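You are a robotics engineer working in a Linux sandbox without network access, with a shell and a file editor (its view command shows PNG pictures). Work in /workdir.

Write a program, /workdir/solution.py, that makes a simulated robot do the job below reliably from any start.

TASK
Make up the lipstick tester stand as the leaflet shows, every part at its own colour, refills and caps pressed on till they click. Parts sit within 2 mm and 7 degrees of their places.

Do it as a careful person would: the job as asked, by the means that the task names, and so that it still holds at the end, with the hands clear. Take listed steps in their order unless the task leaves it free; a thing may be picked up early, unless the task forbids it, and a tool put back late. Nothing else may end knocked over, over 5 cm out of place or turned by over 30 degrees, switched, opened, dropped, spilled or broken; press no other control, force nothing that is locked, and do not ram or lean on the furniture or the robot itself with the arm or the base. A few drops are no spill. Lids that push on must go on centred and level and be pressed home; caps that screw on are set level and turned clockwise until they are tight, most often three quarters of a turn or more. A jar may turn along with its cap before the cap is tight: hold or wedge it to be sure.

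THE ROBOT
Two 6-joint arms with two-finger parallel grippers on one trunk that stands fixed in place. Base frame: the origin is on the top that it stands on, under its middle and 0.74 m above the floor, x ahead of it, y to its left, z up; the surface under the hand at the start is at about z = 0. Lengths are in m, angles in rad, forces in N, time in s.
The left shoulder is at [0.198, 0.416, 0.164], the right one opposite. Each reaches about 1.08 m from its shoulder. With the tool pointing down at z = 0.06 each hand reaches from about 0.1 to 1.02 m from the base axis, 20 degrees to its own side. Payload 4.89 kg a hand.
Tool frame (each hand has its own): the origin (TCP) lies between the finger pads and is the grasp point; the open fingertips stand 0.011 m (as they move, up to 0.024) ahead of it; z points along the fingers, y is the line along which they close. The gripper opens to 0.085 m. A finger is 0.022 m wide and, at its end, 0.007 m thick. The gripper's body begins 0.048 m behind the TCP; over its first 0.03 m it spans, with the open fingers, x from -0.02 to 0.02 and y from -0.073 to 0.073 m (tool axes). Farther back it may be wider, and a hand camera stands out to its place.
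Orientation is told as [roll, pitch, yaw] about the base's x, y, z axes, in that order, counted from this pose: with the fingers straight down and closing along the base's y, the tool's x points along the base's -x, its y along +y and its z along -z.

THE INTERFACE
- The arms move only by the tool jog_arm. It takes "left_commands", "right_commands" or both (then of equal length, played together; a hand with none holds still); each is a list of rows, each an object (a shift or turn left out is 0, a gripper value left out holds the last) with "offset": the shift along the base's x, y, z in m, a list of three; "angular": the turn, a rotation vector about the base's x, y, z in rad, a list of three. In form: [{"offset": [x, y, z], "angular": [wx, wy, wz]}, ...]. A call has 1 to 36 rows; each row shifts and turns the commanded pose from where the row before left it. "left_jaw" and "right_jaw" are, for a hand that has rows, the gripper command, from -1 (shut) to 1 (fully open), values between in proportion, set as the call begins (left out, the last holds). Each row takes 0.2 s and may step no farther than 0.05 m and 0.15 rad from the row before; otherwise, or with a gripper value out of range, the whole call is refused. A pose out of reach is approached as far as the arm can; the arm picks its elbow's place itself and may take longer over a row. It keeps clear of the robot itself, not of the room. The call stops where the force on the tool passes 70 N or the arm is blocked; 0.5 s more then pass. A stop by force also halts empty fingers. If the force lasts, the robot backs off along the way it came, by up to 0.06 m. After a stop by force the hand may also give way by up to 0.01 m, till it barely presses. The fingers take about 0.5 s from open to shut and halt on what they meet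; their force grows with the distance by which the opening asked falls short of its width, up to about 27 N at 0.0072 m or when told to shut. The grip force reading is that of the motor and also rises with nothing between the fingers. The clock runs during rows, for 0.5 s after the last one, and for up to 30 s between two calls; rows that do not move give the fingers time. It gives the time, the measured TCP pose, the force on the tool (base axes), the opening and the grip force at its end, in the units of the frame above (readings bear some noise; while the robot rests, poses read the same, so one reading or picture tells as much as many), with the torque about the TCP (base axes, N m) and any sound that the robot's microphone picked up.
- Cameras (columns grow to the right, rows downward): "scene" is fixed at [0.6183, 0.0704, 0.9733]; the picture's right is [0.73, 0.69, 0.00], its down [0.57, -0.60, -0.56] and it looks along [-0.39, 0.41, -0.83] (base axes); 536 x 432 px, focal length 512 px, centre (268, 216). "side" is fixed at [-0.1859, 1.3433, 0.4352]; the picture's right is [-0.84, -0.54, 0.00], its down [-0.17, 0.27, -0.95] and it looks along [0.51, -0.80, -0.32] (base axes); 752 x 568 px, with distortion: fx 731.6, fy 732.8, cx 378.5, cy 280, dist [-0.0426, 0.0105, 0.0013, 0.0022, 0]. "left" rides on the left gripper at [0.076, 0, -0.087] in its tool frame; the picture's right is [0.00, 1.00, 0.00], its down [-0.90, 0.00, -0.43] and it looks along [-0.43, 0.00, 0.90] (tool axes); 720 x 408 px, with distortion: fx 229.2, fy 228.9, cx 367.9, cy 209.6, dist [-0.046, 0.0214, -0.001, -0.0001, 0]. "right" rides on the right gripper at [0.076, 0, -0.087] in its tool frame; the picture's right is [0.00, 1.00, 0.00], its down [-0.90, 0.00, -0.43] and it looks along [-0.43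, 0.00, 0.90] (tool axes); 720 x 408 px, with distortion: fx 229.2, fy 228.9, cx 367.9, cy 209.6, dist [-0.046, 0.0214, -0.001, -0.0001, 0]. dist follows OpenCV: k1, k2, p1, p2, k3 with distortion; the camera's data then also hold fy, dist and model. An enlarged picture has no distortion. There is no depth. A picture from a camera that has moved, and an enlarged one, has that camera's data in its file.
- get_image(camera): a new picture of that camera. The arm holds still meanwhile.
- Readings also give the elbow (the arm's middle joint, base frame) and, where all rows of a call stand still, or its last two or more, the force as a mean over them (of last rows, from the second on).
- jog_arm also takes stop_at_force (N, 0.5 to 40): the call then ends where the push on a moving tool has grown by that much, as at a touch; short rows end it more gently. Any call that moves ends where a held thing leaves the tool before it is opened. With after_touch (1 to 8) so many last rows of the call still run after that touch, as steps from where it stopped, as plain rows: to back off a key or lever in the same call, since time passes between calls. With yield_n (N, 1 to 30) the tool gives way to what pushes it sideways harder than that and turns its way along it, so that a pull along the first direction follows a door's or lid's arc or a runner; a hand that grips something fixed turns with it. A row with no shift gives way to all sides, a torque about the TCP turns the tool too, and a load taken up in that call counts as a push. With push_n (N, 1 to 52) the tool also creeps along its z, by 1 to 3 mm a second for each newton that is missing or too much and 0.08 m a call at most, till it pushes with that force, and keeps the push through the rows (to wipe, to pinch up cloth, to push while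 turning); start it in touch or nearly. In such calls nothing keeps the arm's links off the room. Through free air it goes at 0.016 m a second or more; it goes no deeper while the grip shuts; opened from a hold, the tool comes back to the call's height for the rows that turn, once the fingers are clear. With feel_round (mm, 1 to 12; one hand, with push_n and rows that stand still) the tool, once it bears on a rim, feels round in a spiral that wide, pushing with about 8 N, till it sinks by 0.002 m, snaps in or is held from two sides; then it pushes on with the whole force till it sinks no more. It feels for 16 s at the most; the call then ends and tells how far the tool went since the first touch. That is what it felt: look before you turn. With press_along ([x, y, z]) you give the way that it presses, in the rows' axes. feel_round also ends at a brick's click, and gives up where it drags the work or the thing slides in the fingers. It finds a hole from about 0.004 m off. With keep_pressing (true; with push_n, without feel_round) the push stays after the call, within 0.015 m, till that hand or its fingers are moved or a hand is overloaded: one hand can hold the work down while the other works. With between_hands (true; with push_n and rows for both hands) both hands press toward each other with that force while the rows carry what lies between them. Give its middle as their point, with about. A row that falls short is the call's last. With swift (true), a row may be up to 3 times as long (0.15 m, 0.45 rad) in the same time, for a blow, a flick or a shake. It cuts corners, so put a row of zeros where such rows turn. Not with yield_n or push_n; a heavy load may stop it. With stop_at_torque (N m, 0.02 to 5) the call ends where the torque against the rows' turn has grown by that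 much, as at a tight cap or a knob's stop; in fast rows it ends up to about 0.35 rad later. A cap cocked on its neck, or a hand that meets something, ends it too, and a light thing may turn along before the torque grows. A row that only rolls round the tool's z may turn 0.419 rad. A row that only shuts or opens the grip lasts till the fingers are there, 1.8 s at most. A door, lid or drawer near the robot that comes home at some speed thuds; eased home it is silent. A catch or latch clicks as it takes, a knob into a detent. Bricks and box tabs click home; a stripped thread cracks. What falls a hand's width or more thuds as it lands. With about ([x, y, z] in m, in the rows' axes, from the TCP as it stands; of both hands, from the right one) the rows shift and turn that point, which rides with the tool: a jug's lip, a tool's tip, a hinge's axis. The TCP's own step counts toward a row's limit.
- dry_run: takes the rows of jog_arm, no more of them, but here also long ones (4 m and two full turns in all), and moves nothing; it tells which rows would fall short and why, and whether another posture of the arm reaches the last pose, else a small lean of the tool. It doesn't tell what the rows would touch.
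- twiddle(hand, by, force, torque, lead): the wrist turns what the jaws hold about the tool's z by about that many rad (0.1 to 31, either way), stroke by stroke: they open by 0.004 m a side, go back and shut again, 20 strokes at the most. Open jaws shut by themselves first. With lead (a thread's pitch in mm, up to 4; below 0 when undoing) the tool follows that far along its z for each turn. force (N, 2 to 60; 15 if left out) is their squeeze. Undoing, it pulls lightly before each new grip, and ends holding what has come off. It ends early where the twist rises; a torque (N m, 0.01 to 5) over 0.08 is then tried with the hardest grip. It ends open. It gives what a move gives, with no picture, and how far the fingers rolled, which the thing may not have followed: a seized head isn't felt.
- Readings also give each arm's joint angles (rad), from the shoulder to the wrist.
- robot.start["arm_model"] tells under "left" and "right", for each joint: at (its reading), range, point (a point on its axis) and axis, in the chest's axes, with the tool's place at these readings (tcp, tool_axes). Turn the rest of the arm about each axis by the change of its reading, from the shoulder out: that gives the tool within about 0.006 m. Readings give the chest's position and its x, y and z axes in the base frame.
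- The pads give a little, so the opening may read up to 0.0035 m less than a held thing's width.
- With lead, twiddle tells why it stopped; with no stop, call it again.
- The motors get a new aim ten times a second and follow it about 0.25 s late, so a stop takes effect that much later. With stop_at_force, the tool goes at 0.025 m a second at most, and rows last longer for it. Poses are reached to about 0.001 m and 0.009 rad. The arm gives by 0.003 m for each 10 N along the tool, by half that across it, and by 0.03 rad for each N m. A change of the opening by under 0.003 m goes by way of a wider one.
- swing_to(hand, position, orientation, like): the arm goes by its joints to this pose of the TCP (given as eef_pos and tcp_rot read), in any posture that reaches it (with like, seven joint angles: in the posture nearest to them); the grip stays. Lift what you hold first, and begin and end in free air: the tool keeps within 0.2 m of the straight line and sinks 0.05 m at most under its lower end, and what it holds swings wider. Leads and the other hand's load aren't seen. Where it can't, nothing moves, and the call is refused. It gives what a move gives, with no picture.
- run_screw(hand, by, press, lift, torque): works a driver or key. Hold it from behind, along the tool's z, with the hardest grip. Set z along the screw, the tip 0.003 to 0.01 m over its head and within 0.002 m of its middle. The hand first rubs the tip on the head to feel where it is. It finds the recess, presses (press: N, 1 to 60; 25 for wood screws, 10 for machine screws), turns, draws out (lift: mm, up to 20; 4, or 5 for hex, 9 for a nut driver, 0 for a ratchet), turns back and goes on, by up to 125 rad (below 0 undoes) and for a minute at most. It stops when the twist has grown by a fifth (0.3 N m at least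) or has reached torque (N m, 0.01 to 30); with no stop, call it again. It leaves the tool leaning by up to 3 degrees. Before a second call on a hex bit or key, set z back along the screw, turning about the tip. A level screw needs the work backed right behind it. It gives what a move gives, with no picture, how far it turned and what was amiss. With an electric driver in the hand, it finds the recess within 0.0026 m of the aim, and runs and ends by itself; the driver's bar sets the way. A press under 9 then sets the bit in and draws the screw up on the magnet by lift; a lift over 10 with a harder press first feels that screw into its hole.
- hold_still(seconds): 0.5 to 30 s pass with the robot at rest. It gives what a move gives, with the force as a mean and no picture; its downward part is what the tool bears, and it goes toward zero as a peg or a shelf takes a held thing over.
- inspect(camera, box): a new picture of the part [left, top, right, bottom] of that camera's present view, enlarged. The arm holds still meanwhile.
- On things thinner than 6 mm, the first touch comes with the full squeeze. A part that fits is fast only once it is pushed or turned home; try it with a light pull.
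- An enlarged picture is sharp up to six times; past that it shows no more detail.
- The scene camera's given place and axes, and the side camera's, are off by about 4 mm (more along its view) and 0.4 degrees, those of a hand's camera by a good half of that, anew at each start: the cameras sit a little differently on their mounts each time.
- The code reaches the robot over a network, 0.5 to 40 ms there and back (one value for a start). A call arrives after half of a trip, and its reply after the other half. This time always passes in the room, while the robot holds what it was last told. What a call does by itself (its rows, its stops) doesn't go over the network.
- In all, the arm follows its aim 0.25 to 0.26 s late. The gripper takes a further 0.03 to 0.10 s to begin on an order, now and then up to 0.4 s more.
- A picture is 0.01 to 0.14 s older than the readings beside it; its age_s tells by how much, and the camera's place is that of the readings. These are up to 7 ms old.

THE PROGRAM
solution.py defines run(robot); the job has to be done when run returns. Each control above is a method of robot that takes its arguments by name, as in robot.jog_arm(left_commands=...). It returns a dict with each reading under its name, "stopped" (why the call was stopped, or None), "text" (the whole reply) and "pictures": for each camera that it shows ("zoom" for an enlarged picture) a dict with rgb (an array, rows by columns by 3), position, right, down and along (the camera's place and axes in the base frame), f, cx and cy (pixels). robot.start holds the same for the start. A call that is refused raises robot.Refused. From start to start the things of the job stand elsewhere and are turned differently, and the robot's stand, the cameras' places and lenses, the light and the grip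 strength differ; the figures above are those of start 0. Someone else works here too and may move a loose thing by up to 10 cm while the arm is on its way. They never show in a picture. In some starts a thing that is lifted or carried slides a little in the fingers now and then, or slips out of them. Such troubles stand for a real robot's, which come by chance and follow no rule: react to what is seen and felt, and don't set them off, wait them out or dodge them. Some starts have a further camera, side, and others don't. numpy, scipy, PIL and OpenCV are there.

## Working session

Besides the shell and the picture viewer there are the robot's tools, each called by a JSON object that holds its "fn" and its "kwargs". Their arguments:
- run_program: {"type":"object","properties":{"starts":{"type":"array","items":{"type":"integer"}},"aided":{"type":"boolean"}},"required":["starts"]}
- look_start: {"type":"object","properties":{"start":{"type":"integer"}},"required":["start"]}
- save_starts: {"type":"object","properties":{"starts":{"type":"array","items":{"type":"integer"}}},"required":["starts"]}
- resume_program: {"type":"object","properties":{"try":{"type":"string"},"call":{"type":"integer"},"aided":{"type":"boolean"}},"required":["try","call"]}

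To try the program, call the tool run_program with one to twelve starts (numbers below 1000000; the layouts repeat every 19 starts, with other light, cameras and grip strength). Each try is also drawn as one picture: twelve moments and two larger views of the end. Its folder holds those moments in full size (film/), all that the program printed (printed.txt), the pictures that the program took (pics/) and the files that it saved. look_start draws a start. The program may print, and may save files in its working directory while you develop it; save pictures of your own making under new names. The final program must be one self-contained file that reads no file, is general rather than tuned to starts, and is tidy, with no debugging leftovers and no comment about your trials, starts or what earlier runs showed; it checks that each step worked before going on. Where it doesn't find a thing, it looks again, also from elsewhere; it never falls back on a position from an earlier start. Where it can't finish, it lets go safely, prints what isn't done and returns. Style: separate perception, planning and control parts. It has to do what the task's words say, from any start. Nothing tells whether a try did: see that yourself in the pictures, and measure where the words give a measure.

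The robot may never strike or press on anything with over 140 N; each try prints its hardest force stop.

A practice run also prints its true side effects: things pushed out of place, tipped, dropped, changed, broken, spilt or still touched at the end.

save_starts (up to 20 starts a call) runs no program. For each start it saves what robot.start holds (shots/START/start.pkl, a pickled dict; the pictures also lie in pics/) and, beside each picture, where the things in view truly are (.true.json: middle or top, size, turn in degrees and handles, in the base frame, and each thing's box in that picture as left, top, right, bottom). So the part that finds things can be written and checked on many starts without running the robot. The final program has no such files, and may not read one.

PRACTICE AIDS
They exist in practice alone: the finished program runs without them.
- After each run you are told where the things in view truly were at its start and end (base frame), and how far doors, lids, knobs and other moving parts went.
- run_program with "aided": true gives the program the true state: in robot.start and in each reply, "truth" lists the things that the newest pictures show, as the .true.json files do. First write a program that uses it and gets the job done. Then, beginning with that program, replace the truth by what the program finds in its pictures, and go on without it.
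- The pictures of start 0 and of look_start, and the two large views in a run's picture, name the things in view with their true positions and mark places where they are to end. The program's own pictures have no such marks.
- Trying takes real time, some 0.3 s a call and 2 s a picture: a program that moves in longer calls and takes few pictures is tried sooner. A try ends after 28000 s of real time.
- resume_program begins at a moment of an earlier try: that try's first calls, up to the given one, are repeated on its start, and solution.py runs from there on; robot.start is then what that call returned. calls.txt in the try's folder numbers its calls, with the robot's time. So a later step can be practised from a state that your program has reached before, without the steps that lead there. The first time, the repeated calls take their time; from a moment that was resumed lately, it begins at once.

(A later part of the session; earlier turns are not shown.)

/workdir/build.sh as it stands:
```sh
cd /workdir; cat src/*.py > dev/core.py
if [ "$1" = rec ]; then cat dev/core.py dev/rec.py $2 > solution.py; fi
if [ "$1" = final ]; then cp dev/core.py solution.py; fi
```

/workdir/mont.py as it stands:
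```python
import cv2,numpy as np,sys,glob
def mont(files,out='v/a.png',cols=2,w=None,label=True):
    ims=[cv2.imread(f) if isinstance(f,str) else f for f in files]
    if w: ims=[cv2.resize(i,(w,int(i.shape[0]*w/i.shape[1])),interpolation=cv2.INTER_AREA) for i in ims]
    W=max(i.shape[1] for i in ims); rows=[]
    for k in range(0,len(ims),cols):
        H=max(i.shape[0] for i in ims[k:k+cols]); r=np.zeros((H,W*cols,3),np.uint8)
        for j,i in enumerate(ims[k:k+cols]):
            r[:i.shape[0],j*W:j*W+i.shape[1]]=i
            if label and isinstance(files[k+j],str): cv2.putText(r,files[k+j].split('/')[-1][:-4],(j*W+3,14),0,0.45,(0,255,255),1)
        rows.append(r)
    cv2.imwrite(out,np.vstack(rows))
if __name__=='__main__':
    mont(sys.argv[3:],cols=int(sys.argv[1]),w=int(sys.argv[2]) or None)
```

```bash
cd /workdir; cat src/h_job*
```

```text
SURVEY_RINGS = ((0.30, 0.24, np.linspace(110, -85, 8)), (0.48, 0.30, np.linspace(-72, 75, 7)))
FAR_RING = (0.70, 0.30, (-48, -62))
PRESSES = (5, 12, 17, 24)
MOST_SETBACKS = 9


class NoHold(Trouble):
    """The fingers cannot get at a part."""


class Job:
    """The steps of the leaflet, each checked by eye and by feel."""

    def __init__(self, robot):
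        self.hand, self.idle = Hand(robot, "left"), Hand(robot, "right")
        self.scene, self.others = None, TRUNK
        self.held, self.in_hand = None, None
        self.lost, self.setbacks, self.doubts, self.moves = set(), Counter(), Counter(), Counter()

    # ----- Looking

    def park_idle_arm(self):
        """Raises the right arm out of the left one's way."""
        last = np.r_[PARKED, self.idle.q[5]]
        first = np.r_[self.idle.q[0], last[1:3], last[2] + 0.6, last[4:]]
        self.idle.swing(*self.idle.arm.links(np.array([first, last]))["pose"])
        self.others = TRUNK + self.idle.arm.capsules(self.idle.q)

    def ring_views(self, ring, earlier=()):
        """Views from a circle round the arm's base, as far as it lies over the table and can be reached."""
        reach, height, azimuths = ring
        views = []
        for azimuth in np.radians(azimuths):
            pose = survey_pose(self.hand.arm.base, reach, azimuth, height)
            below = origin(pose) * (1, 1, 0) + circle(0.08, 12)
            if self.scene:
                if not self.scene.table[footprint(below)].any() or not self.try_to_go(pose):
                    continue
            elif not earlier or max(view.sample("table", below).mean() for view in earlier) > 0.2:
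                self.hand.swing(pose)
            else:
                continue
            views.append(self.hand.view())
        return views

    def views_of(self, thing, count, height, zoom=False):
        """Views of a thing from several sides."""
        poses = self.planner(thing.key).viewpoints(thing, self.hand.opening, self.hand.q, count, height, self.load())
        return [self.hand.view(thing.corners if zoom else None) for pose in poses if self.try_to_go(pose)]

    def first_survey(self):
        """Finds the stand, the parts and the clutter, and calibrates the camera on the stand."""
        camera, base = self.hand.camera, self.hand.arm.base
        views = self.ring_views(SURVEY_RINGS[0])
        camera.balance(views)
        views += self.ring_views(SURVEY_RINGS[1], views)
        stand, colours = find_stand(views)
        if not stand:
            views += self.ring_views(FAR_RING, views)
            stand, colours = find_stand(views)
        if not stand:
            raise Trouble("the stand is not to be seen")
        stand = calibrate(camera, stand, best_views(views, stand.middle, 6))
        self.scene = survey_scene(views, stand, colours, [base, self.idle.arm.base])
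        places = [(part.middle - base)[:2] for part in self.scene.loose.values()]
        if len(places) < sum(map(len, STEPS)) or any(norm(place) > 0.56 and place[1] < 0 for place in places):
            views += self.ring_views(FAR_RING)
            self.scene = survey_scene(views, stand, colours, [base, self.idle.arm.base])
        close = self.views_of(stand, 3, 0.17, zoom=True)
        if all(see_stand(view, self.scene) for view in close):
            self.scene.stand = calibrate(camera, stand, close + best_views(views, stand.middle, 3))
        else:
            self.find_stand_again()

    def find_stand_again(self):
        """Looks down on the stand; tells whether it has moved."""
        last = self.scene.stand
        for count in (1, 3):
            stand = locate_stand(self.views_of(last, count, 0.24), self.scene)
            if stand:
                self.scene.stand = stand
                self.scene.stand = see_stand(self.hand.view(stand.corners), self.scene, self.held and self.carried) or stand
                return norm(stand.corners - last.corners).max() > 0.003
        raise Trouble("the stand is not to be seen")

    def finds(self, key, views, enough):
        """Notes the loose parts that some views show; tells whether this one is among them."""
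        if len(views) < 2:
            return False
        found = find_parts(views, self.scene)
        found = [part for part in found if part and (part.score > enough if part.key == key else part.score > 0.5 and shown_whole(part, views))]
        self.scene.note(found)
        return any(part.key == key for part in found)

    def finds_at(self, key, spot):
        """Looks closely at a place; tells whether this part is there."""
        if key != SIGN:
            return self.finds(key, self.views_of(spot, 3, 0.125, zoom=True), 0.3)
        views = self.views_of(spot, 4, 0.17, zoom=spot.score > 0.5)
        sign = len(views) > 1 and find_fallen_sign(views, self.scene, spot.middle)
        if sign and sign.score > 0.55:
            self.scene.note([sign])
        return self.scene.loose.get(SIGN) is sign is not None

    def search(self, key):
        """Looks for a part round where it was, then all over the table, and closely at all that may be it."""
        scene, last = self.scene, self.scene.loose.get(key)
        for everywhere in (False, True) if last else (True,):
            views = sum(map(self.ring_views, (*SURVEY_RINGS, FAR_RING)), []) if everywhere else self.views_of(last, 4, 0.2)
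            if len(views) < 2:
                continue
            scene.stand = locate_stand(views, scene) or scene.stand
            if key[0] == "refill":
                scene.rack = find_rack(views) or scene.rack
            if self.finds(key, views, 0.55):
                return
            if key != SIGN and (everywhere or norm(last.middle - scene.seat(*key).middle) < 0.1):
                seated = see_seated(key, self.stand_views(), scene)
                if seated:
                    return scene.note([seated])
            for spot in leads(key, views, scene)[:3]:
                if self.finds_at(key, spot):
                    return scene.searched.clear()
                scene.searched.append(spot)
            if everywhere and self.finds(key, views, 0.25):
                return
        del scene.searched[:-6]
        raise Trouble("a part is not to be seen")

    def stand_views(self):
        """Close views of the stand and of all that is in it."""
        views = self.views_of(replace(self.scene.stand, kind="display"), 3, 0.19, zoom=True)
        seen = [see_stand(view, self.scene) for view in views]
        if not views or not all(seen):
            self.find_stand_again()
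            return self.views_of(replace(self.scene.stand, kind="display"), 3, 0.19, zoom=True)
        self.scene.stand = fit_edges(self.scene.stand, views, "xyw", self.scene.fixtures()[1:])
        return views

    def review(self):
        """Looks whether all that was seated is still home; what is not has to be done again."""
        views, good = self.stand_views(), True
        for key in self.scene.topmost():
            seen = see_seated(key, views, self.scene)
            if not is_home(seen, self.scene) and self.doubts[key, "review"] < 2:
                self.doubts[key, "review"] += 1
                self.scene.loose[key] = seen or self.scene.seat(*key)
                self.scene.seated.remove(key)
                self.lost |= set() if seen else {key}
                good = False
        return good

    # ----- Moving

    def planner(self, key=None):
        return Planner(self.hand.arm, self.others, self.scene, key or (self.held.key if self.held else None))

    @property
    def carried(self):
        """The held part where it is now."""
        return replace(self.held, pose=self.hand.pose @ self.in_hand)

    def load(self):
        return load_points(self.carried, self.hand.pose) if self.held else None

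    def try_to_go(self, goal):
        """Travels to a tool pose, if there is a free way."""
        legs = self.planner().route(self.hand.aim, goal, self.hand.opening, self.load())
        if legs:
            arrived = self.hand.travel(legs)
            self.check_grip()
            if not arrived:
                raise Trouble("the arm did not get where it was sent")
        return bool(legs)

    def go(self, goal):
        if not self.try_to_go(goal):
            raise Trouble("there is no free way")

    def check_grip(self):
        """Notes where a part left the fingers, if it has."""
        if self.held and not fills(self.hand.opening, self.carried, self.hand.pose):
            part, self.held = self.carried, None
            self.scene.loose[part.key] = replace(part, pose=shifted(part.pose, -part.corners[:, 2].min() * Z))
            raise Trouble("the part is not in the fingers")

    def doubt(self, part, why):
        """Gives up an attempt over a doubtful picture; after two of them, a part that searches keep finding is trusted."""
        self.doubts[part.key, why] += 1
        if self.doubts[part.key, why] <= 2 or part.score < 0.45:
            if part.score < 0.45:
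                self.scene.rejected.append(part)
            raise Trouble(why)
        return part

    # ----- Handling

    def approach(self, key, homeward):
        """Brings the open fingers before a loose part; gives the part, the tool's pose for the grip, and the plan's last word."""
        hand, part = self.hand, self.scene.loose[key]
        for _ in range(4):
            planner = self.planner(key)
            if self.scene.over_seat(part):
                plan = planner.pressing(part, hand.q)
            else:
                plan = planner.transfer(part, hand.q, 8.0 * self.moves[key], homeward)[1]
            if plan is None:
                raise NoHold("there is no way to take the part")
            pose, hold, direct = plan
            if abs(hand.opening - hold.opening) > 0.002:
                hand.set_opening(hold.opening)
            if self.scene.over_seat(part) or not posture(part):
                self.go(backed(pose, HOVER))
                return part, pose, direct
            in_sight = planner.sight(backed(pose, HOVER)[None], part)[0] > 0.6
            lookouts = [] if in_sight else planner.viewpoints(part, hand.opening, hand.q, 1, 0.125)
            self.go(lookouts[0] if lookouts else backed(pose, HOVER))
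            seen = see_loose(part, hand.view(None if key[0] == "sign" else part.corners), self.scene)
            seen = seen or self.doubt(part, "the part is not where it was")
            self.scene.note([replace(seen, score=part.score)])
            if norm(seen.middle - part.middle) < 0.005 and norm(rotvec(axes(seen.pose) @ axes(part.pose).T)) < 0.15:
                if lookouts:
                    self.go(backed(pose, HOVER))
                return self.scene.loose[key], seen.pose @ np.linalg.inv(part.pose) @ pose, direct
            part = self.scene.loose[key]
        raise Trouble("the part does not hold still")

    def grip(self, part, pose):
        """Closes the fingers on a part and sees how it sits in them; backs off if anything is amiss."""
        hand, opening = self.hand, self.hand.opening
        hand.shift_to(backed(pose, HOVER - 0.01), SLOW)
        try:
            if not hand.shift_to(backed(pose, 0.008), SLOW, stop_at_force=4) or not hand.shift_to(pose, 2 * CREEP, stop_at_force=4):
                if norm(origin(hand.pose) - origin(pose)) > 0.004:
                    raise Trouble("the fingers met something")
            hand.set_opening(0)
            if not fills(hand.opening, part, hand.pose):
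                raise Trouble("the fingers did not close on the part")
            in_sight = posture(part) and self.planner(part.key).sight(hand.pose[None], part)[0] > 0.6
            part = clamped(part, hand.pose, hand.opening)
            if in_sight:
                part = see_gripped(part, hand.view(part.corners)) or self.doubt(part, "the part is not seen in the fingers")
            self.held, self.in_hand = part, np.linalg.inv(hand.pose) @ part.pose
        except Trouble:
            hand.set_opening(opening)
            hand.shift_to(backed(pose, HOVER), SLOW)
            raise

    def look_at_held(self, view):
        seen = see_held(self.carried, view) or self.carried
        self.in_hand = np.linalg.inv(view.tool) @ seen.pose

    def let_go(self, lift):
        """Opens the fingers a little and draws them straight up, or straight back if one is under the part."""
        self.scene.loose[self.held.key] = self.carried
        self.lost.discard(self.held.key)
        self.hand.set_opening(max(self.hand.opening, span(self.carried, self.hand.pose)) + AJAR)
        self.held = None
        way = Z if abs(self.hand.aim[2, 1]) < 0.5 else -self.hand.aim[:3, 2]
        self.hand.shift_to(shifted(self.hand.aim, 0.015 * way), SLOW)
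        self.hand.shift_to(shifted(self.hand.aim, (lift - 0.015) * way), GENTLE)

    def set_down(self):
        """Stands or lays the held part on a free spot of the table, or else puts it back where it was."""
        goal = self.held.pose
        if self.held.kind != "sign":
            cost, spot = self.planner().setting_down(self.carried, np.linalg.inv(self.in_hand), self.hand.q)
            goal = spot if np.isfinite(cost) else goal
        self.moves[self.held.key] += 1
        self.go(shifted(goal, 0.04 * Z) @ np.linalg.inv(self.in_hand))
        self.look_at_held(self.hand.view(self.carried.corners))
        pose, part = goal @ np.linalg.inv(self.in_hand), replace(self.held, pose=goal)
        if self.hand.shift_to(shifted(pose, 0.008 * Z), SLOW, stop_at_force=3):
            self.hand.shift_to(shifted(pose, -0.004 * Z), CREEP, stop_at_force=2)
        self.let_go(0.04)
        self.scene.note([part])

    def line_up(self):
        """Brings the held part just over its seat; gives the tool's pose with the part home."""
        hand, kind, key = self.hand, self.held.kind, self.held.key
        goal, stand_checked = None, False
        for _ in range(8):
            hold = np.linalg.inv(self.in_hand)
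            if goal is None:
                (cost, goal), height = self.planner().fitting(self.held, hold, hand.q), SAFE_HEIGHT
                if not np.isfinite(cost):
                    raise Trouble("the part cannot go home in this hold")
            pose = shifted(goal, (height - SEAT[kind]) * Z) @ hold
            if height == SAFE_HEIGHT:
                self.go(pose)
            else:
                hand.shift_to(frame(origin(pose) * (1, 1, 0) + origin(hand.aim)[2] * Z, axes(pose)), SLOW)
                hand.shift_to(pose, SLOW, stop_at_force=4)
                self.check_grip()
            view = hand.view(np.concatenate([self.carried.corners, swatch_middles(self.scene.stand.pose)]))
            self.look_at_held(view)
            stand = see_stand(view, self.scene, self.carried)
            if not stand_checked and (stand is None or stand is self.scene.stand and height == SAFE_HEIGHT):
                stand_checked, goal = not self.find_stand_again(), None
                continue
            self.scene.stand = stand or self.scene.stand
            goal = nearest_like(self.scene.seat(*key), self.carried.pose)
            change = np.linalg.inv(pose) @ shifted(goal, (height - SEAT[kind]) * Z) @ np.linalg.inv(self.in_hand)
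            if norm(origin(change)) > 0.006 or norm(rotvec(axes(change))) > 0.08:
                goal = None
            elif height == SAFE_HEIGHT:
                height = MOUTH[kind] + 0.008
            else:
                hand.shift_to(shifted(goal, (MOUTH[kind] + 0.003 - SEAT[kind]) * Z) @ np.linalg.inv(self.in_hand), 2 * CREEP)
                return goal @ np.linalg.inv(self.in_hand)
        raise Trouble("the part does not line up")

    def press_home(self, home):
        """Lowers the held part into its seat and presses until it is home or clicks; tells whether it did."""
        hand, snaps, felt_round = self.hand, self.held.kind in ("refill", "cap"), self.held.kind == "sign"
        hand.clicked, presses = False, list(PRESSES)
        while presses:
            touched = not hand.shift_to(shifted(home, -0.008 * Z), CREEP, stop_at_force=presses.pop(0))
            self.check_grip()
            short = origin(hand.pose)[2] - origin(home)[2]
            if not touched or hand.clicked and snaps or short < 0.003 and not snaps:
                return touched or hand.clicked
            if short > 0.008:
                if felt_round:
                    return False
                felt_round = True
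                hand.feel_round()
                self.check_grip()
                home = frame(origin(hand.pose) * (1, 1, 0) + origin(home)[2] * Z, axes(home))
                presses = list(PRESSES)
            elif not snaps and len(presses) < len(PRESSES) - 1:
                return True
        return True

    def release(self):
        """Lets go of a part in its seat, and sees that it is home."""
        key, scene = self.held.key, self.scene
        self.let_go(0.05 if key[0] in ("cap", "sign") else SAFE_HEIGHT - SEAT[key[0]] - 0.03)
        view = self.hand.view(np.concatenate([scene.seat(*key).corners, swatch_middles(scene.stand.pose)]))
        scene.stand = see_stand(view, scene, scene.seat(*key)) or scene.stand
        seen = see_seated(key, [view], scene)
        if not is_home(seen, scene):
            seen = see_seated(key, self.stand_views(), scene)
        if not is_home(seen, scene) and self.doubts[key, "release"] < 2:
            self.doubts[key, "release"] += 1
            if seen is None:
                self.lost.add(key)
                raise Trouble("the part is not in its seat")
            return scene.note([seen])
        scene.seated.add(key)
        del scene.loose[key]

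    def take(self, key, homeward=True):
        """Finds a part and grips it; tells whether it can go home in this hold."""
        if key in self.lost or key not in self.scene.loose:
            self.search(key)
        self.lost.add(key)
        part, pose, direct = self.approach(key, homeward)
        self.grip(part, pose)
        return direct

    def lift(self, height):
        self.hand.shift_to(shifted(self.hand.aim, height * Z), SLOW)
        self.check_grip()

    def make_room(self, key):
        """Moves the loose neighbour that keeps the fingers from a part."""
        other = self.planner(key).blocker(self.scene.loose[key], self.hand.q)
        if not other:
            raise Trouble("there is no way to take the part")
        self.setbacks[key] += 1
        self.take(other.key, homeward=False)
        self.lift(rise(self.held))
        self.set_down()

    def slide_sign(self):
        """Slides the fallen sign toward the table's edge; the last stretch comes only after a fresh look."""
        hand, sign, planner = self.hand, self.scene.loose[SIGN], self.planner(SIGN)
        path = planner.slide_path(sign, hand.q)
        tools = [] if path is None else planner.dragging(sign, path if len(path) < 11 else path[:-5])
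        if len(tools) < 2:
            raise Trouble("there is no way to take the sign")
        self.moves[SIGN] += 1
        hand.set_opening(FULL_OPENING)
        self.go(shifted(tools[0], 0.04 * Z))
        hand.shift_to(shifted(tools[0], -0.008 * Z), SLOW, stop_at_force=3)
        hand.drag(shifted(tools[1:], (origin(hand.aim) - origin(tools[0]))[2] * Z))
        hand.shift_to(shifted(hand.aim, 0.04 * Z), GENTLE)
        self.scene.loose[SIGN] = replace(sign, pose=path[len(tools) - 1])

    def bring_home(self, key):
        """One attempt: takes a part, and either presses it home or puts it where it can be taken better."""
        try:
            direct = self.take(key)
        except NoHold:
            return self.slide_sign() if key == SIGN else self.make_room(key)
        if self.scene.over_seat(self.held):
            self.press_home(shifted(self.hand.aim, (SEAT[key[0]] - origin(self.held.pose)[2]) * Z))
            return self.release()
        self.lift(rise(self.held))
        if not direct:
            return self.set_down()
        for _ in range(2):
            if self.press_home(self.line_up()) or key == SIGN:
                return self.release()
            self.lift(MOUTH[key[0]] + 0.02 - origin(self.carried.pose)[2])
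        self.set_down()
        self.review()
        raise Trouble("the part does not go in")

    def empty_hand(self):
        """After a trouble: puts down what the fingers still hold."""
        for _ in range(2):
            with contextlib.suppress(Trouble):
                if self.held:
                    self.set_down()
        if self.held:
            self.hand.shift_to(shifted(self.hand.aim, -self.carried.corners[:, 2].min() * Z), SLOW, stop_at_force=3)
            self.let_go(0.06)

    def work(self):
        self.park_idle_arm()
        self.first_survey()
        while True:
            key = next_part(self.scene, self.hand.arm.base, self.setbacks)
            if key is None and self.review() or self.setbacks[key] + self.moves[key] // 2 >= MOST_SETBACKS:
                return
            try:
                if key:
                    self.bring_home(key)
            except Trouble:
                self.setbacks[key] += 1
                self.empty_hand()


def run(robot):
    job = Job(robot)
    try:
        job.work()
    except Trouble as trouble:
        print("Stopped:", trouble)
    undone = [" ".join(key[::-1]).strip() for step in STEPS for key in step if not job.scene or key not in job.scene.seated]
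    print("Not done: " + ", ".join(undone) if undone else "The tester stand is made up.")
```

```bash
cd /workdir/dev; cat rec.py; echo ------; cat chaos.py; echo ------; cat g3.py; echo -----; cat g1.py; echo ----; cat x0.py x1.py resume.py mkstate.py; echo ----; cat rl.py lg.sh ev.sh ed.py
```

```text
# ---- practice recorder
import pickle, time as _time, traceback
LOG, CALLS, TRUTH, EVENTS = [], [], {}, []
def _tn(t): return {'case':'%s lipstick case','cap':'%s-topped cap','refill':'%s lipstick refill','sign':'%scream header sign','stand':'%sblack tester stand'}[t.kind]%t.colour
def _f(v, k=1000, d=1): return '(' + ' '.join(('%.' + str(d) + 'f') % (k * x) for x in v) + ')'
def _log(*a, loud=False):
    line = '#%d %.0fs ' % (len(CALLS), next((x[2]['time'] for x in CALLS[::-1] if 'time' in x[2]), 0)) + ' '.join(map(str, a)); LOG.append(line)
    if loud: print(line)
class _Rec:
    def __init__(self, robot): self.robot, self.start, self.Refused = robot, robot.start, robot.Refused
    def __getattr__(self, name):
        def call(**k):
            r = getattr(self.robot, name)(**k); s = dict(r)
            s['pictures'] = {c: dict(p, rgb=cv2.imencode('.jpg', p['rgb'], [cv2.IMWRITE_JPEG_QUALITY, 98, cv2.IMWRITE_JPEG_SAMPLING_FACTOR, cv2.IMWRITE_JPEG_SAMPLING_FACTOR_444])[1]) for c, p in (r.get('pictures') or {}).items()}
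            CALLS.append((name, k, s))
            for t in r.get('truth', []) or []: TRUTH[t['name']] = t
            if name == 'jog_arm' and (r['stopped'] or r.get('heard') or 'stop_at_force' in k or 'push_n' in k):
                _log('  jog', {a: b for a, b in k.items() if 'commands' not in a}, _f(r['left_eef_pos']), 'F', _f(r['left_force'], 1), 'w%.1f' % (1e3 * r['left_gripper_width']), r.get('heard') or '', (r['stopped'] or '').replace('stopped in row', 'STOP').replace('(left hand): ', '').replace('the force on the tool changed by as much as was asked', 'touch').split(';')[0][:110], [x for x in r if ' ' in x and 'joint' not in x and 'chest' not in x and 'stop' not in x] or '')
            return r
        return call
def _err(t):
    T = TRUTH.get(_tn(t))
    return 'err ' + _f(t.middle - T['centre']) + ' tilt %.0f/%d' % (np.degrees(t.tilt), T['tilt']) if T else ''
def _watch(name, show):
    fn = globals()[name]
    def w(*a, **k):
        r = fn(*a, **k); _log(' ', name, show(r, *a))
        views = [x for y in a for x in (y if isinstance(y, list) else [y]) if isinstance(x, View)]
        if views:
            EVENTS.append((name, len(CALLS), [replace(x, clutter=None, table=None, loose=dict(x.loose), seated=set(x.seated)) if isinstance(x, Scene) else None if isinstance(x, (View, list)) else x for x in a],
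                       r, (views[0].tool, views[0].opening, dict(vars(views[0].camera))), dict(TRUTH), [(v.call, v.tool, v.opening) for v in views]))
        return r
    globals()[name] = w
_vinit = View.__init__
def _vi(self, *a): _vinit(self, *a); self.call = len(CALLS)
View.__init__ = _vi
def _d(r, t): return 'None' if r is None else '%s s%.2f d%s a%s %s' % (r.name, r.score, _f(r.middle - t.middle), _f(rotvec(axes(r.pose) @ axes(t.pose).T), 57.3), _err(r))
for n in ('see_loose', 'see_held', 'see_gripped'): _watch(n, lambda r, p, *a: _d(r, p))
_watch('see_stand', lambda r, v, s, *a: 'same' if r is s.stand else _d(r, s.stand)); _watch('locate_stand', lambda r, v, s: _d(r, s.stand))
_watch('see_seated', lambda r, k, v, s: '%d %s' % (len(v), _d(r, s.seat(*k))))
_ps = lambda ps: '; '.join('%s %.2f %s' % (p.name, p.score, _err(p) or _f(p.middle, 1, 3) + ' t%.0f' % np.degrees(p.tilt)) for p in ps if p)
_watch('find_parts', lambda r, *a: _ps(r)); _watch('find_sign', lambda r, *a: _ps([r]))
def _method(cls, name, show=None, loud=False):
    fn = getattr(cls, name)
    def w(self, *a, **k):
        if not show: _log(name, [x for x in a if isinstance(x, tuple)] or '', loud=loud)
        r = fn(self, *a, **k)
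        if show: _log(' ', name, show(self, r, *a))
        return r
    setattr(cls, name, w)
for n in ('bring_home', 'line_up', 'press_home', 'release', 'review', 'stand_views', 'find_stand_again', 'set_down', 'search'): _method(Job, n)
_method(Hand, 'feel_round', loud=True)
_method(Planner, 'transfer', lambda s, r, p, *a: 'c%.1f' % r[0] + (' lean %.0f doubt %.1f direct %s' % (r[1][1].lean, r[1][1].doubt, r[1][2]) if r[1] else ''))
def _surveyed(s, r):
    import zlib; pickle.dump(zlib.compress(pickle.dumps((s.scene.clutter, s.scene.table))), open('maps.pkl', 'wb'))
    return 'cam %s %s' % (_f(s.hand.camera.offset - s.hand.camera.told), _f(s.hand.camera.twist))
_method(Job, 'first_survey', _surveyed)
def _tinit(self, *a): Exception.__init__(self, *a); _log('TROUBLE', *a, loud=sum('TROUBLE' in l for l in LOG) < 5)
Trouble.__init__ = _tinit
_run = run
def run(robot):
    t0 = _time.process_time()
    try: _run(_Rec(robot))
    except Exception: print(traceback.format_exc()[-900:])
    finally:
        import resource; _log('end cpu %.0f rss %d' % (_time.process_time() - t0, resource.getrusage(0).ru_maxrss // 1024), loud=True); open('log.txt', 'w').write('\n'.join(LOG) + '\n')
        def plain(x):
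            if isinstance(x, (Thing, Scene)): return (type(x).__name__, {k: plain(v) for k, v in vars(x).items()})
            if isinstance(x, dict): return {k: plain(v) for k, v in x.items()}
            return type(x)(plain(v) for v in x) if isinstance(x, (list, tuple)) else x
        pickle.dump(dict(calls=CALLS, events=plain(EVENTS), start=dict(robot.start)), open('rec.pkl', 'wb'))
_watch('leads', lambda r, k, v, s: ' '.join(_f(origin(x.pose)[:2], 1, 3) for x in r[:6]) + ' | true ' + str([(TRUTH[n]['centre'], TRUTH[n]['tilt']) for n in TRUTH if n == _tn(Thing(*k, None))]))
------

# ---- practice only: drops on purpose
_P, _KINDS = 0.55, ('case', 'refill', 'cap')
_rng = np.random.default_rng(); _drops = Counter()
_go = Job.try_to_go
def _chaos_go(self, goal):
    if self.held and self.held.kind in _KINDS and _drops[self.held.key] < 2 and self.__dict__.get('_last') is not self.held:
        self._last = self.held
        legs = self.planner().route(self.hand.aim, goal, self.hand.opening, self.load())
        if legs and _rng.random() < _P:
            _drops[self.held.key] += 1; rows = []
            for k, leg in enumerate(legs): rows += self.hand.rows_along(leg, FAST if k == 1 else GENTLE) + [{}]
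            n = int(_rng.integers(3, len(rows) + 1)); self.hand.play(rows[:n])
            self.hand.play((rows[n:] + [{}, {}])[:2], left_jaw=float(2 * (self.hand.opening + 0.012) / FULL_OPENING - 1)); self.hand.set_opening(0); self.hand.aim = self.hand.pose
            _log('DROP', self.held.name, n, len(rows), _f(self.carried.middle, 1, 3)); self.check_grip()
    return _go(self, goal)
Job.try_to_go = _chaos_go
------
# sign drop benchmark for the planner
from lib import *
from core import *
import time
S=pickle.load(open('scenes.pkl','rb')); ims=[]
for i in eval(sys.argv[1]):
    rng=np.random.default_rng(i); s=i%19; sc0,start,_=S[s]; sc0.searched=[]; sc=replace(sc0,loose={SIGN:sc0.loose[SIGN]},seated={k for st in STEPS[:3] for k in st}); arm,rarm=Arm('left',start),Arm('right',start)
    others=TRUNK+rarm.capsules(np.array([0.5,0,1.05,2.62,np.pi/2,0.6])); p=sc.loose[SIGN]; H=sc.relief(SIGN); q=arm.joints(pointing_down(np.array([.36,.42,.24]),0.))
    while 1:
        a,b=(p.middle-arm.base)[:2],(sc.seat(*SIGN).middle-arm.base)[:2]; t=np.clip(rng.uniform(-.15,1.15),0,1)
        m=arm.base*(1,1,0)+max(.2,(1-t)*norm(a)+t*norm(b))*heading((1-t)*bearing(a)+t*bearing(b))+np.r_[rng.normal(0,.07,2),0]
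        n=replace(p,pose=flat_sign(m,rng.uniform(0,6.283))); f=footprint(n.corners)
        if not (H[f]>0).any() and sc.table[f].all() and norm((n.skin(.01)-arm.base)[:,:2]).min()>.093: break
    o=[]; t0=time.time(); im=draw_map(np.maximum(H,0),sc.table); raw=np.zeros(TABLE_GRID.shape+(3,),np.uint8)
    for rep in range(7):
        sc.loose[SIGN]=n; P=Planner(arm,others,sc,SIGN); c,b=P.transfer(n,q)
        if b:
            r1=Planner(arm,others,sc).route(pointing_down(np.array([.36,.42,.24]),0.),backed(b[0],HOVER),b[1].opening); g=P.fitting(n,b[1].pose,q)[1]
            r2=P.route(shifted(b[0],.012*Z),shifted(g@b[1].pose,(SAFE_HEIGHT-SEAT['sign'])*Z),.004,load_points(n,b[0]))
            o.append('c%.1f lean %d hd %.0f x%.2f q5 %.0f%s%s'%(c,b[1].lean,np.degrees(bearing(b[0][:3,2])),b[0][0,3],np.degrees(arm.joints(b[0])[4]),'' if r1 else ' R1','' if r2 else ' R2')); break
        path=P.slide_path(n,q)
        if path is None: o.append('NOPATH'); break
        tools=P.dragging(n,path if len(path)<11 else path[:-5]); hit=max((H[footprint(replace(n,pose=x).corners)]>0).sum() for x in path); o.append('%d/%d%s'%(len(tools),len(path),' hit%d'%hit if hit else ''))
        for x in path[::3]: cv2.polylines(raw,[cv2.convexHull(np.int32(TABLE_GRID.cells(replace(n,pose=x).corners)))],True,(255,255,255) if rep else (0,255,0),1)
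        if len(tools)<2: o.append('NODRAG'); break
        if not Planner(arm,others,sc).route(pointing_down(np.array([.36,.42,.24]),0.),shifted(tools[0],.04*Z),.085): o.append('R0')
        n=replace(n,pose=flat_sign(replace(n,pose=path[len(tools)-1]).middle+np.r_[rng.normal(0,.002,2),0],bearing(path[len(tools)-1][:3,2])+rng.normal(0,.03)))
    ims.append(np.maximum(im,cv2.rotate(raw,cv2.ROTATE_90_COUNTERCLOCKWISE)[:,::-1])[:,:400]); print(i,'%.0fs'%(time.time()-t0),' '.join(o),flush=True)
mont(ims,'/workdir/v/a.png',4,w=320)
-----
from rl import *
import time
ims=[]
for a in sys.argv[1:]:
    n,_,ks=a.partition(':'); R=Run(n); E=[e for e in R.events if e[0] in('find_sign','find_fallen_sign') and e[1]>10 and (not ks or e[1] in eval(ks+','))]
    for e in E:
        se=min([x for x in R.events if any(isinstance(y,c.Scene) for y in x[2])],key=lambda x:abs(x[1]-e[1])); sc=R.scene(se); V=R.views(e); T=e[5].get('cream header sign')
        if n[:3] in('018','019'): T=dict(centre=[.418,.447,.002] if n[:3]=='018' else [.407,.449,.002],tilt=90,yaw=-87)
        t=time.time(); P=[len(x) for x in c.pale_places(V,sc)]; s=c.find_fallen_sign(V,sc)
        print(n,e[1],len(V),P,'%.1fs'%(time.time()-t),s and ('%.2f'%s.score,np.round(1e3*(s.middle-T['centre']),1),'t%.0f/%d'%(np.degrees(s.tilt),T['tilt']),'yaw %.0f/%.0f up %.0f'%(np.degrees(c.bearing(s.pose[:3,0])),T['yaw'],np.degrees(c.bearing(s.pose[:3,2])))))
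        if s and ks: ims+=[overlay(v,[s]) for v in c.best_views(V,s.middle,3)]
if ims: mont(ims,'/workdir/v/a.png',3,w=430)
----

_rng = np.random.default_rng()
def _truth(self):
    self.hand.view(); T = TRUTH['cream header sign']; print({k: v for k, v in T.items() if k != 'name'}); return T
def _drop(self):
    self.take(('sign', '')); self.lift(rise(self.held)); hold = np.linalg.inv(self.in_hand)
    goal = shifted(self.planner().fitting(self.held, hold, self.hand.q)[1], (SAFE_HEIGHT - SEAT['sign']) * Z) @ hold
    legs = self.planner().route(self.hand.aim, goal, self.hand.opening, self.load()); rows = []
    for k, leg in enumerate(legs): rows += self.hand.rows_along(leg, FAST if k == 1 else GENTLE) + [{}]
    n = int(_rng.integers(9, len(rows) - 6)); self.hand.play(rows[:n])
    self.hand.play((rows[n:] + [{}, {}])[:2], left_jaw=float(2 * (self.hand.opening + 0.012) / FULL_OPENING - 1)); self.hand.set_opening(0); self.hand.aim = self.hand.pose
    _log('DROP', n, len(rows), _f(self.carried.middle, 1, 3), loud=True)
    with contextlib.suppress(Trouble): self.check_grip()

def _work(self):
    self.park_idle_arm(); self.first_survey(); _drop(self); h = self.hand
    find_sign(self.views_of(self.scene.loose['sign', ''], 4, 0.2)); T = _truth(self); del self.scene.loose['sign', '']
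    def press(p, yaw, w):
        h.aim = h.pose; h.shift_to(shifted(h.aim, 0.03 * Z), GENTLE); h.set_opening(w); self.go(pointing_down(p + 0.06 * Z, yaw)); h.shift_to(shifted(h.aim, -0.07 * Z), SLOW, stop_at_force=3)
    def do(push, rows):
        h.play([{}] * 3 + rows, push_n=push); print(push, _f(origin(h.pose)), _f(h.force, 1), _f(h.reply['left_torque'], 1, 2), h.reply['stopped']); _truth(self)
    press(np.array([0.15, 0.85, 0]), 0.0, 0.03); do(20, [{'offset': [0.004, 0, 0]}] * 8)
    c, yaw = np.array(T['centre']), np.radians(T['yaw']); press(c, yaw + np.pi, 0.06); do(20, [{'offset': [0, 0.004, 0]}] * 8)
    T = _truth(self); c, yaw = np.array(T['centre']), np.radians(T['yaw'])
    press(c - 0.06 * heading(yaw), yaw + np.pi, 0.083); do(12, [{'angular': [0, 0, 0.05]}] * 6); do(25, [{'angular': [0, 0, -0.05]}] * 6)
    h.aim = h.pose; h.shift_to(shifted(h.aim, 0.1 * Z), GENTLE)
Job.work = _work

# ---- practice only: go on from a saved state
def _unplain(x):
    if isinstance(x, tuple) and len(x) == 2 and x[0] in ('Thing', 'Scene') and isinstance(x[1], dict):
        return globals()[x[0]](**{k: _unplain(v) for k, v in x[1].items()})
    if isinstance(x, dict): return {k: _unplain(v) for k, v in x.items()}
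    return type(x)(_unplain(v) for v in x) if isinstance(x, (list, tuple)) else x
_S = pickle.load(open('/workdir/dev/state.pkl', 'rb'))
_rinit = _Rec.__init__
def _ri(self, robot):
    _rinit(self, robot); self.start = dict(robot.start, arm_model=_S[2]['arm_model'], pictures=_S[2]['pictures']); self.start['chest position'] = _S[2]['chest position']
_Rec.__init__ = _ri
def _park(self): self.others = TRUNK + self.idle.arm.capsules(self.idle.q)
def _survey(self):
    self.scene = _unplain(_S[0]); self.hand.camera.__dict__.update(_S[1]); _surveyed(self, None)
Job.park_idle_arm, Job.first_survey = _park, _survey
from rl import *
# mkstate.py RUN CALL : the job's state for resume_program, from the first event with a scene after that call
R=Run(sys.argv[1]); n=int(sys.argv[2]); e=[e for e in R.events if e[1]>n and any(isinstance(x,c.Scene) for x in e[2])][0]; sc=R.scene(e)
def plain(x):
    if isinstance(x,(c.Thing,c.Scene)): return (type(x).__name__,{k:plain(v) for k,v in vars(x).items()})
    if isinstance(x,dict): return {k:plain(v) for k,v in x.items()}
    return type(x)(plain(v) for v in x) if isinstance(x,(list,tuple)) else x
pickle.dump((plain(sc),e[4][2],R.start),open('/workdir/dev/state.pkl','wb')); print(e[0],e[1],len(sc.seated),list(sc.loose))
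----
import sys,pickle,cv2,glob,numpy as np
sys.path.insert(0,'/workdir'); sys.path.insert(0,'/workdir/dev')
import core as c
from lib import overlay,tname,mont
def unplain(x):
    if isinstance(x,tuple) and len(x)==2 and x[0] in('Thing','Scene') and isinstance(x[1],dict):
        f={k:unplain(v) for k,v in x[1].items()}; o=object.__new__(getattr(c,x[0])); o.__dict__.update(f); return o
    if isinstance(x,dict): return {k:unplain(v) for k,v in x.items()}
    return type(x)(unplain(v) for v in x) if isinstance(x,(list,tuple)) else x
def decode(p): return cv2.imread(p['file'])[...,::-1].copy() if 'file' in p else cv2.imdecode(p['rgb'],1)
class Run:
    def __init__(s,name):
        s.name=name
        d=pickle.load(open(glob.glob(f'/workdir/runs/{name}*/rec.pkl')[0] if not name[-1].isdigit() else f'/workdir/runs/{name}/rec.pkl','rb')); s.calls,s.start=d['calls'],d['start']; s.events=unplain(d['events'])
        F=sorted(glob.glob(f'/workdir/runs/{name}/pics/*.png'),key=lambda f:int(f.split('/')[-1].split('_')[0])); F=[f for f in F if not f.split('/')[-1].startswith('000')]
        P=[p for _,_,r in s.calls for p in r['pictures'].values()]
        if len(F)==len(P):
            for f,p in zip(F,P): p['file']=f
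    def pic(s,n,cam=None):
        P=s.calls[n-1][2]['pictures']; p=dict(P[cam] if cam else list(P.values())[0]); p['rgb']=decode(p); return p
    def view(s,e):
        cam=object.__new__(c.Camera); cam.__dict__.update(e[4][2]); return c.View(s.pic(e[1]),e[4][0],e[4][1],cam)
    def views(s,e):
        cam=object.__new__(c.Camera); cam.__dict__.update(e[4][2]); arm=c.Arm('left',s.start); return [c.View(s.pic(n),t,o,cam,arm.capsules(arm.joints(t))[:5]) for n,t,o in e[6]]
    def scene(s,e):
        import zlib; sc=[x for x in e[2] if isinstance(x,c.Scene)][0]; sc.clutter,sc.table=pickle.loads(zlib.decompress(pickle.load(open(f'/workdir/runs/{s.name}/maps.pkl','rb')))); return sc
    def ev(s,name,n=None): return [e for e in s.events if e[0]==name and (n is None or e[1]==n)]
class Done(Exception): pass
class Fake:
    """Plays the recorded replies back, whatever is asked."""
    def __init__(s,R,upto): s.R,s.n,s.upto,s.start=R,0,upto,R.start
    class Refused(Exception): pass
    def __getattr__(s,name):
        def call(**k):
            if s.n>=s.upto: raise Done()
            n,_,r=s.R.calls[s.n]; s.n+=1
            if n!=name: raise Done('diverged at %d: %s/%s'%(s.n,name,n))
            return dict(r,pictures={a:dict(p,rgb=decode(p)) for a,p in r['pictures'].items()})
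        return call
def replay(name,upto,mod=c):
    R=Run(name); job=mod.Job(Fake(R,upto))
    try: job.work()
    except (Done,mod.Trouble) as e: print("done",e)
    return R,job
#!/bin/sh
# lg.sh RUN FROM TO : log lines in a range of calls
awk -v a=$2 -v b=$3 '{n=substr($1,2)+0; if(n>=a&&n<=b) print}' /workdir/runs/$1/log.txt | sed "s/{'stop_at_force': \([0-9.]*\)}/f\1/; s/  */ /g; s/ tilt / t/" | cut -c1-${4:-170}
#!/bin/sh
# ev.sh RUN FROM TO : the main events only
sh /workdir/dev/lg.sh $1 $2 $3 ${4:-210} | grep -E 'DROP|TROUBLE|find_parts|find_sign|leads|transfer|bring_home|set_down|see_loose|see_gripped|see_seated|feel_round $|leant|slide' | sed 's/bring_home/>>/; s/ a([^)]*)//'
import re
def sub(f,a,b):
    f='/workdir/src/'+f; s=open(f).read(); assert s.count(a)==1,(f,s.count(a),a); open(f,'w').write(s.replace(a,b))
def block(f,start,end,new):
    """Replaces from the text `start` up to (not including) the text `end` (None: end of file)."""
    f='/workdir/src/'+f; s=open(f).read(); assert s.count(start)==1,(f,s.count(start),start); i=s.index(start); j=len(s) if end is None else s.index(end,i+1)
    open(f,'w').write(s[:i]+new+s[j:])
```

```bash
cd /workdir; sh build.sh; cd dev; export OMP_NUM_THREADS=1; (time python g3.py 'range(8,20)' > o1.txt 2>&1) 2>&1 | grep real & (sed 's#v/a.png#v/b.png#' g3.py > g3b.py; python g3b.py '[1,20,39,5,24,43,21,22]' > o2.txt 2>&1); wait; cat o1.txt o2.txt
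```

```text
real	0m48.895s
8 5s 10/15 6/6 c4.5 lean -15 hd -47 x0.43 q5 41
9 2s 0/54 hit212 NODRAG
10 5s 39/44 6/6 c4.1 lean -15 hd -33 x0.29 q5 41
11 4s 14/19 6/6 c4.1 lean -15 hd -30 x0.27 q5 41
12 4s 36/41 6/6 c6.7 lean -15 hd -28 x0.43 q5 26
13 4s 17/22 6/6 c4.1 lean -15 hd -29 x0.27 q5 40
14 2s 0/33 NODRAG
15 4s 30/35 6/6 c4.5 lean -15 hd -28 x0.27 q5 40
16 4s 11/16 6/6 c4.3 lean -15 hd -30 x0.36 q5 33
17 5s 17/22 6/6 c4.0 lean -15 hd -43 x0.36 q5 44
18 5s 13/18 6/6 c3.9 lean -15 hd -32 x0.32 q5 38
19 5s 9/14 6/6 c4.1 lean -15 hd -46 x0.37 q5 45
1 8s 32/42 R0 0/11 NODRAG
20 12s 35/46 R0 4/12 R0 0/9 NODRAG
39 8s 34/44 R0 0/11 NODRAG
5 7s 39/44 6/6 c3.9 lean -15 hd -45 x0.34 q5 50
24 7s 37/42 6/6 c3.8 lean -15 hd -77 x0.33 q5 64
43 7s 39/44 6/6 c4.0 lean -15 hd -43 x0.34 q5 49
21 5s 27/32 6/6 c3.7 lean -15 hd -44 x0.31 q5 48
22 4s 30/35 6/6 c4.1 lean -15 hd -28 x0.39 q5 30
```

View /workdir/v/a.png

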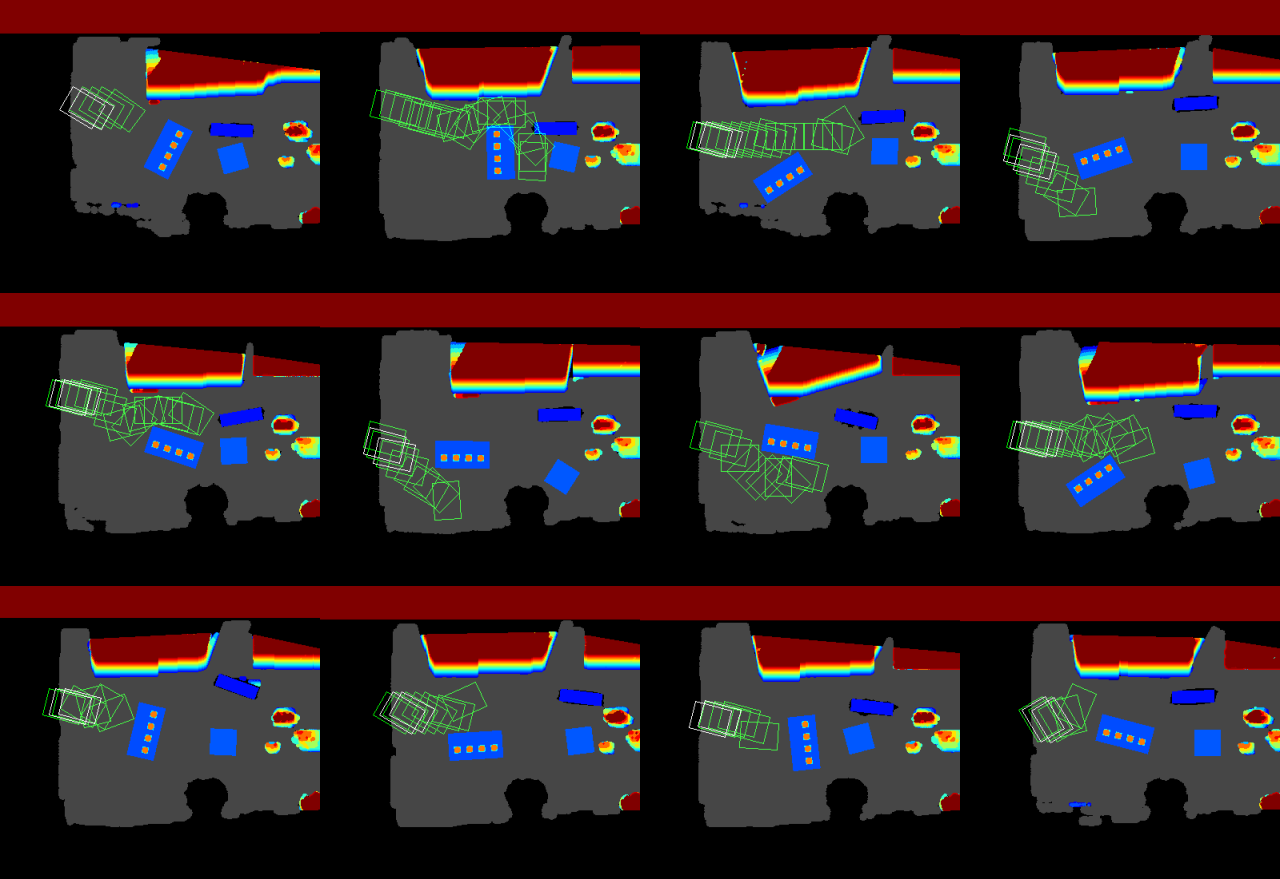

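View /workdir/v/b.png

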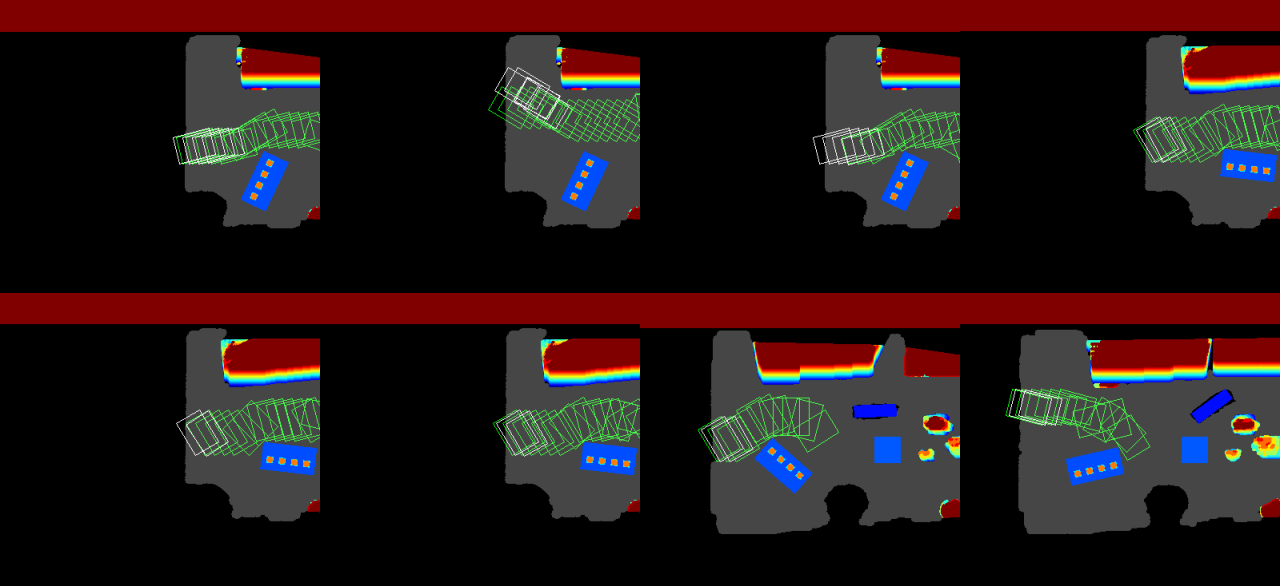

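```bash
cd /workdir; cat dev/lib.py
```

```text
import sys,pickle,cv2,glob,numpy as np
sys.path.insert(0,'/workdir')
from mont import mont
np.set_printoptions(precision=4,suppress=True,linewidth=170)
def load(f):
    D=pickle.load(open(f,'rb'))
    for p in D['pics']: p['rgb']=cv2.imdecode(p.pop('png'),1)
    return D
def survey(s): return load(sorted(glob.glob(f'/workdir/runs/*_start{s}/survey.pkl'))[-1])
def bgr(p,g=1.): return (255*(p['rgb'][...,::-1]/255.)**g).astype('u1')
def views_of(D,pics=None):
    from core import Camera,View,Arm
    arm=Arm('left',D['start'])
    P=pics or [p for p in D['pics'][4:] if p['cam']=='left']
    cam=Camera(P[0],P[0]['tool']); V=[View(p,p['tool'],p['w'],cam,arm.capsules(arm.joints(p['tool']))[:5]) for p in P]; cam.balance(V); return cam,V
def tname(t): return {'case':'%s lipstick case','cap':'%s-topped cap','refill':'%s lipstick refill','sign':'%scream header sign','stand':'%sblack tester stand'}[t.kind]%t.colour
def overlay(view,things,others=(),reach=0.001,k=1,crop=None,g=0.7):
    from core import Edges,carry
    im=cv2.resize((255*(view.rgb[...,::-1]/255.)**g).astype('u1'),None,fx=k,fy=k,interpolation=cv2.INTER_CUBIC); allp=[]
    for t in things:
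        e=Edges(t,view,reach,[o for o in others if o is not t]); P=view.project(carry(t.pose,e.points)); er=e.errors(t.pose); allp.append(view.project(t.corners))
        for p,w,r in zip(P,e.weights/e.trust,er):
            cv2.circle(im,tuple(np.int32(((p+.5)*k-.5)*16)),16,(0,255,0) if w>.4 and abs(r)<2 else (0,0,255),-1,cv2.LINE_AA,4)
    if crop:
        c=(np.concatenate(allp).min(0)+np.concatenate(allp).max(0))/2*k; x,y=np.clip(c-np.array(crop)/2,0,np.maximum(0,np.array(im.shape[1::-1])-crop)).astype(int); im=im[y:y+crop[1],x:x+crop[0]]
    return im
def perceive(s):
    import core as c
    D=survey(s); cam,V=views_of(D); stand,cols=c.find_stand(V)
    stand=c.calibrate(cam,stand,c.best_views(V,stand.middle,6))
    rack=c.find_rack(V); return D,cam,V,stand,cols,c.find_parts(V,c.Scene(stand,cols,None,None,rack)),c.find_sign(V)
def draw_map(H,table,truth=None,things=()):
    import core as c
    im=cv2.applyColorMap(np.uint8(np.clip(H/0.13,0,1)*255),cv2.COLORMAP_JET); im[H==0]=(0,0,0); im[(H==0)&table]=(70,70,70)
    for n,t in (truth or {}).items():
        P=c.carry(c.standing(t['centre'],np.radians(t['yaw'])),c.square(t['size'][0]/2,t['size'][1]/2)); cv2.polylines(im,[np.int32(c.TABLE_GRID.cells(P))],True,(255,255,255),1)
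    return cv2.rotate(im,cv2.ROTATE_90_COUNTERCLOCKWISE)[:,::-1]
```

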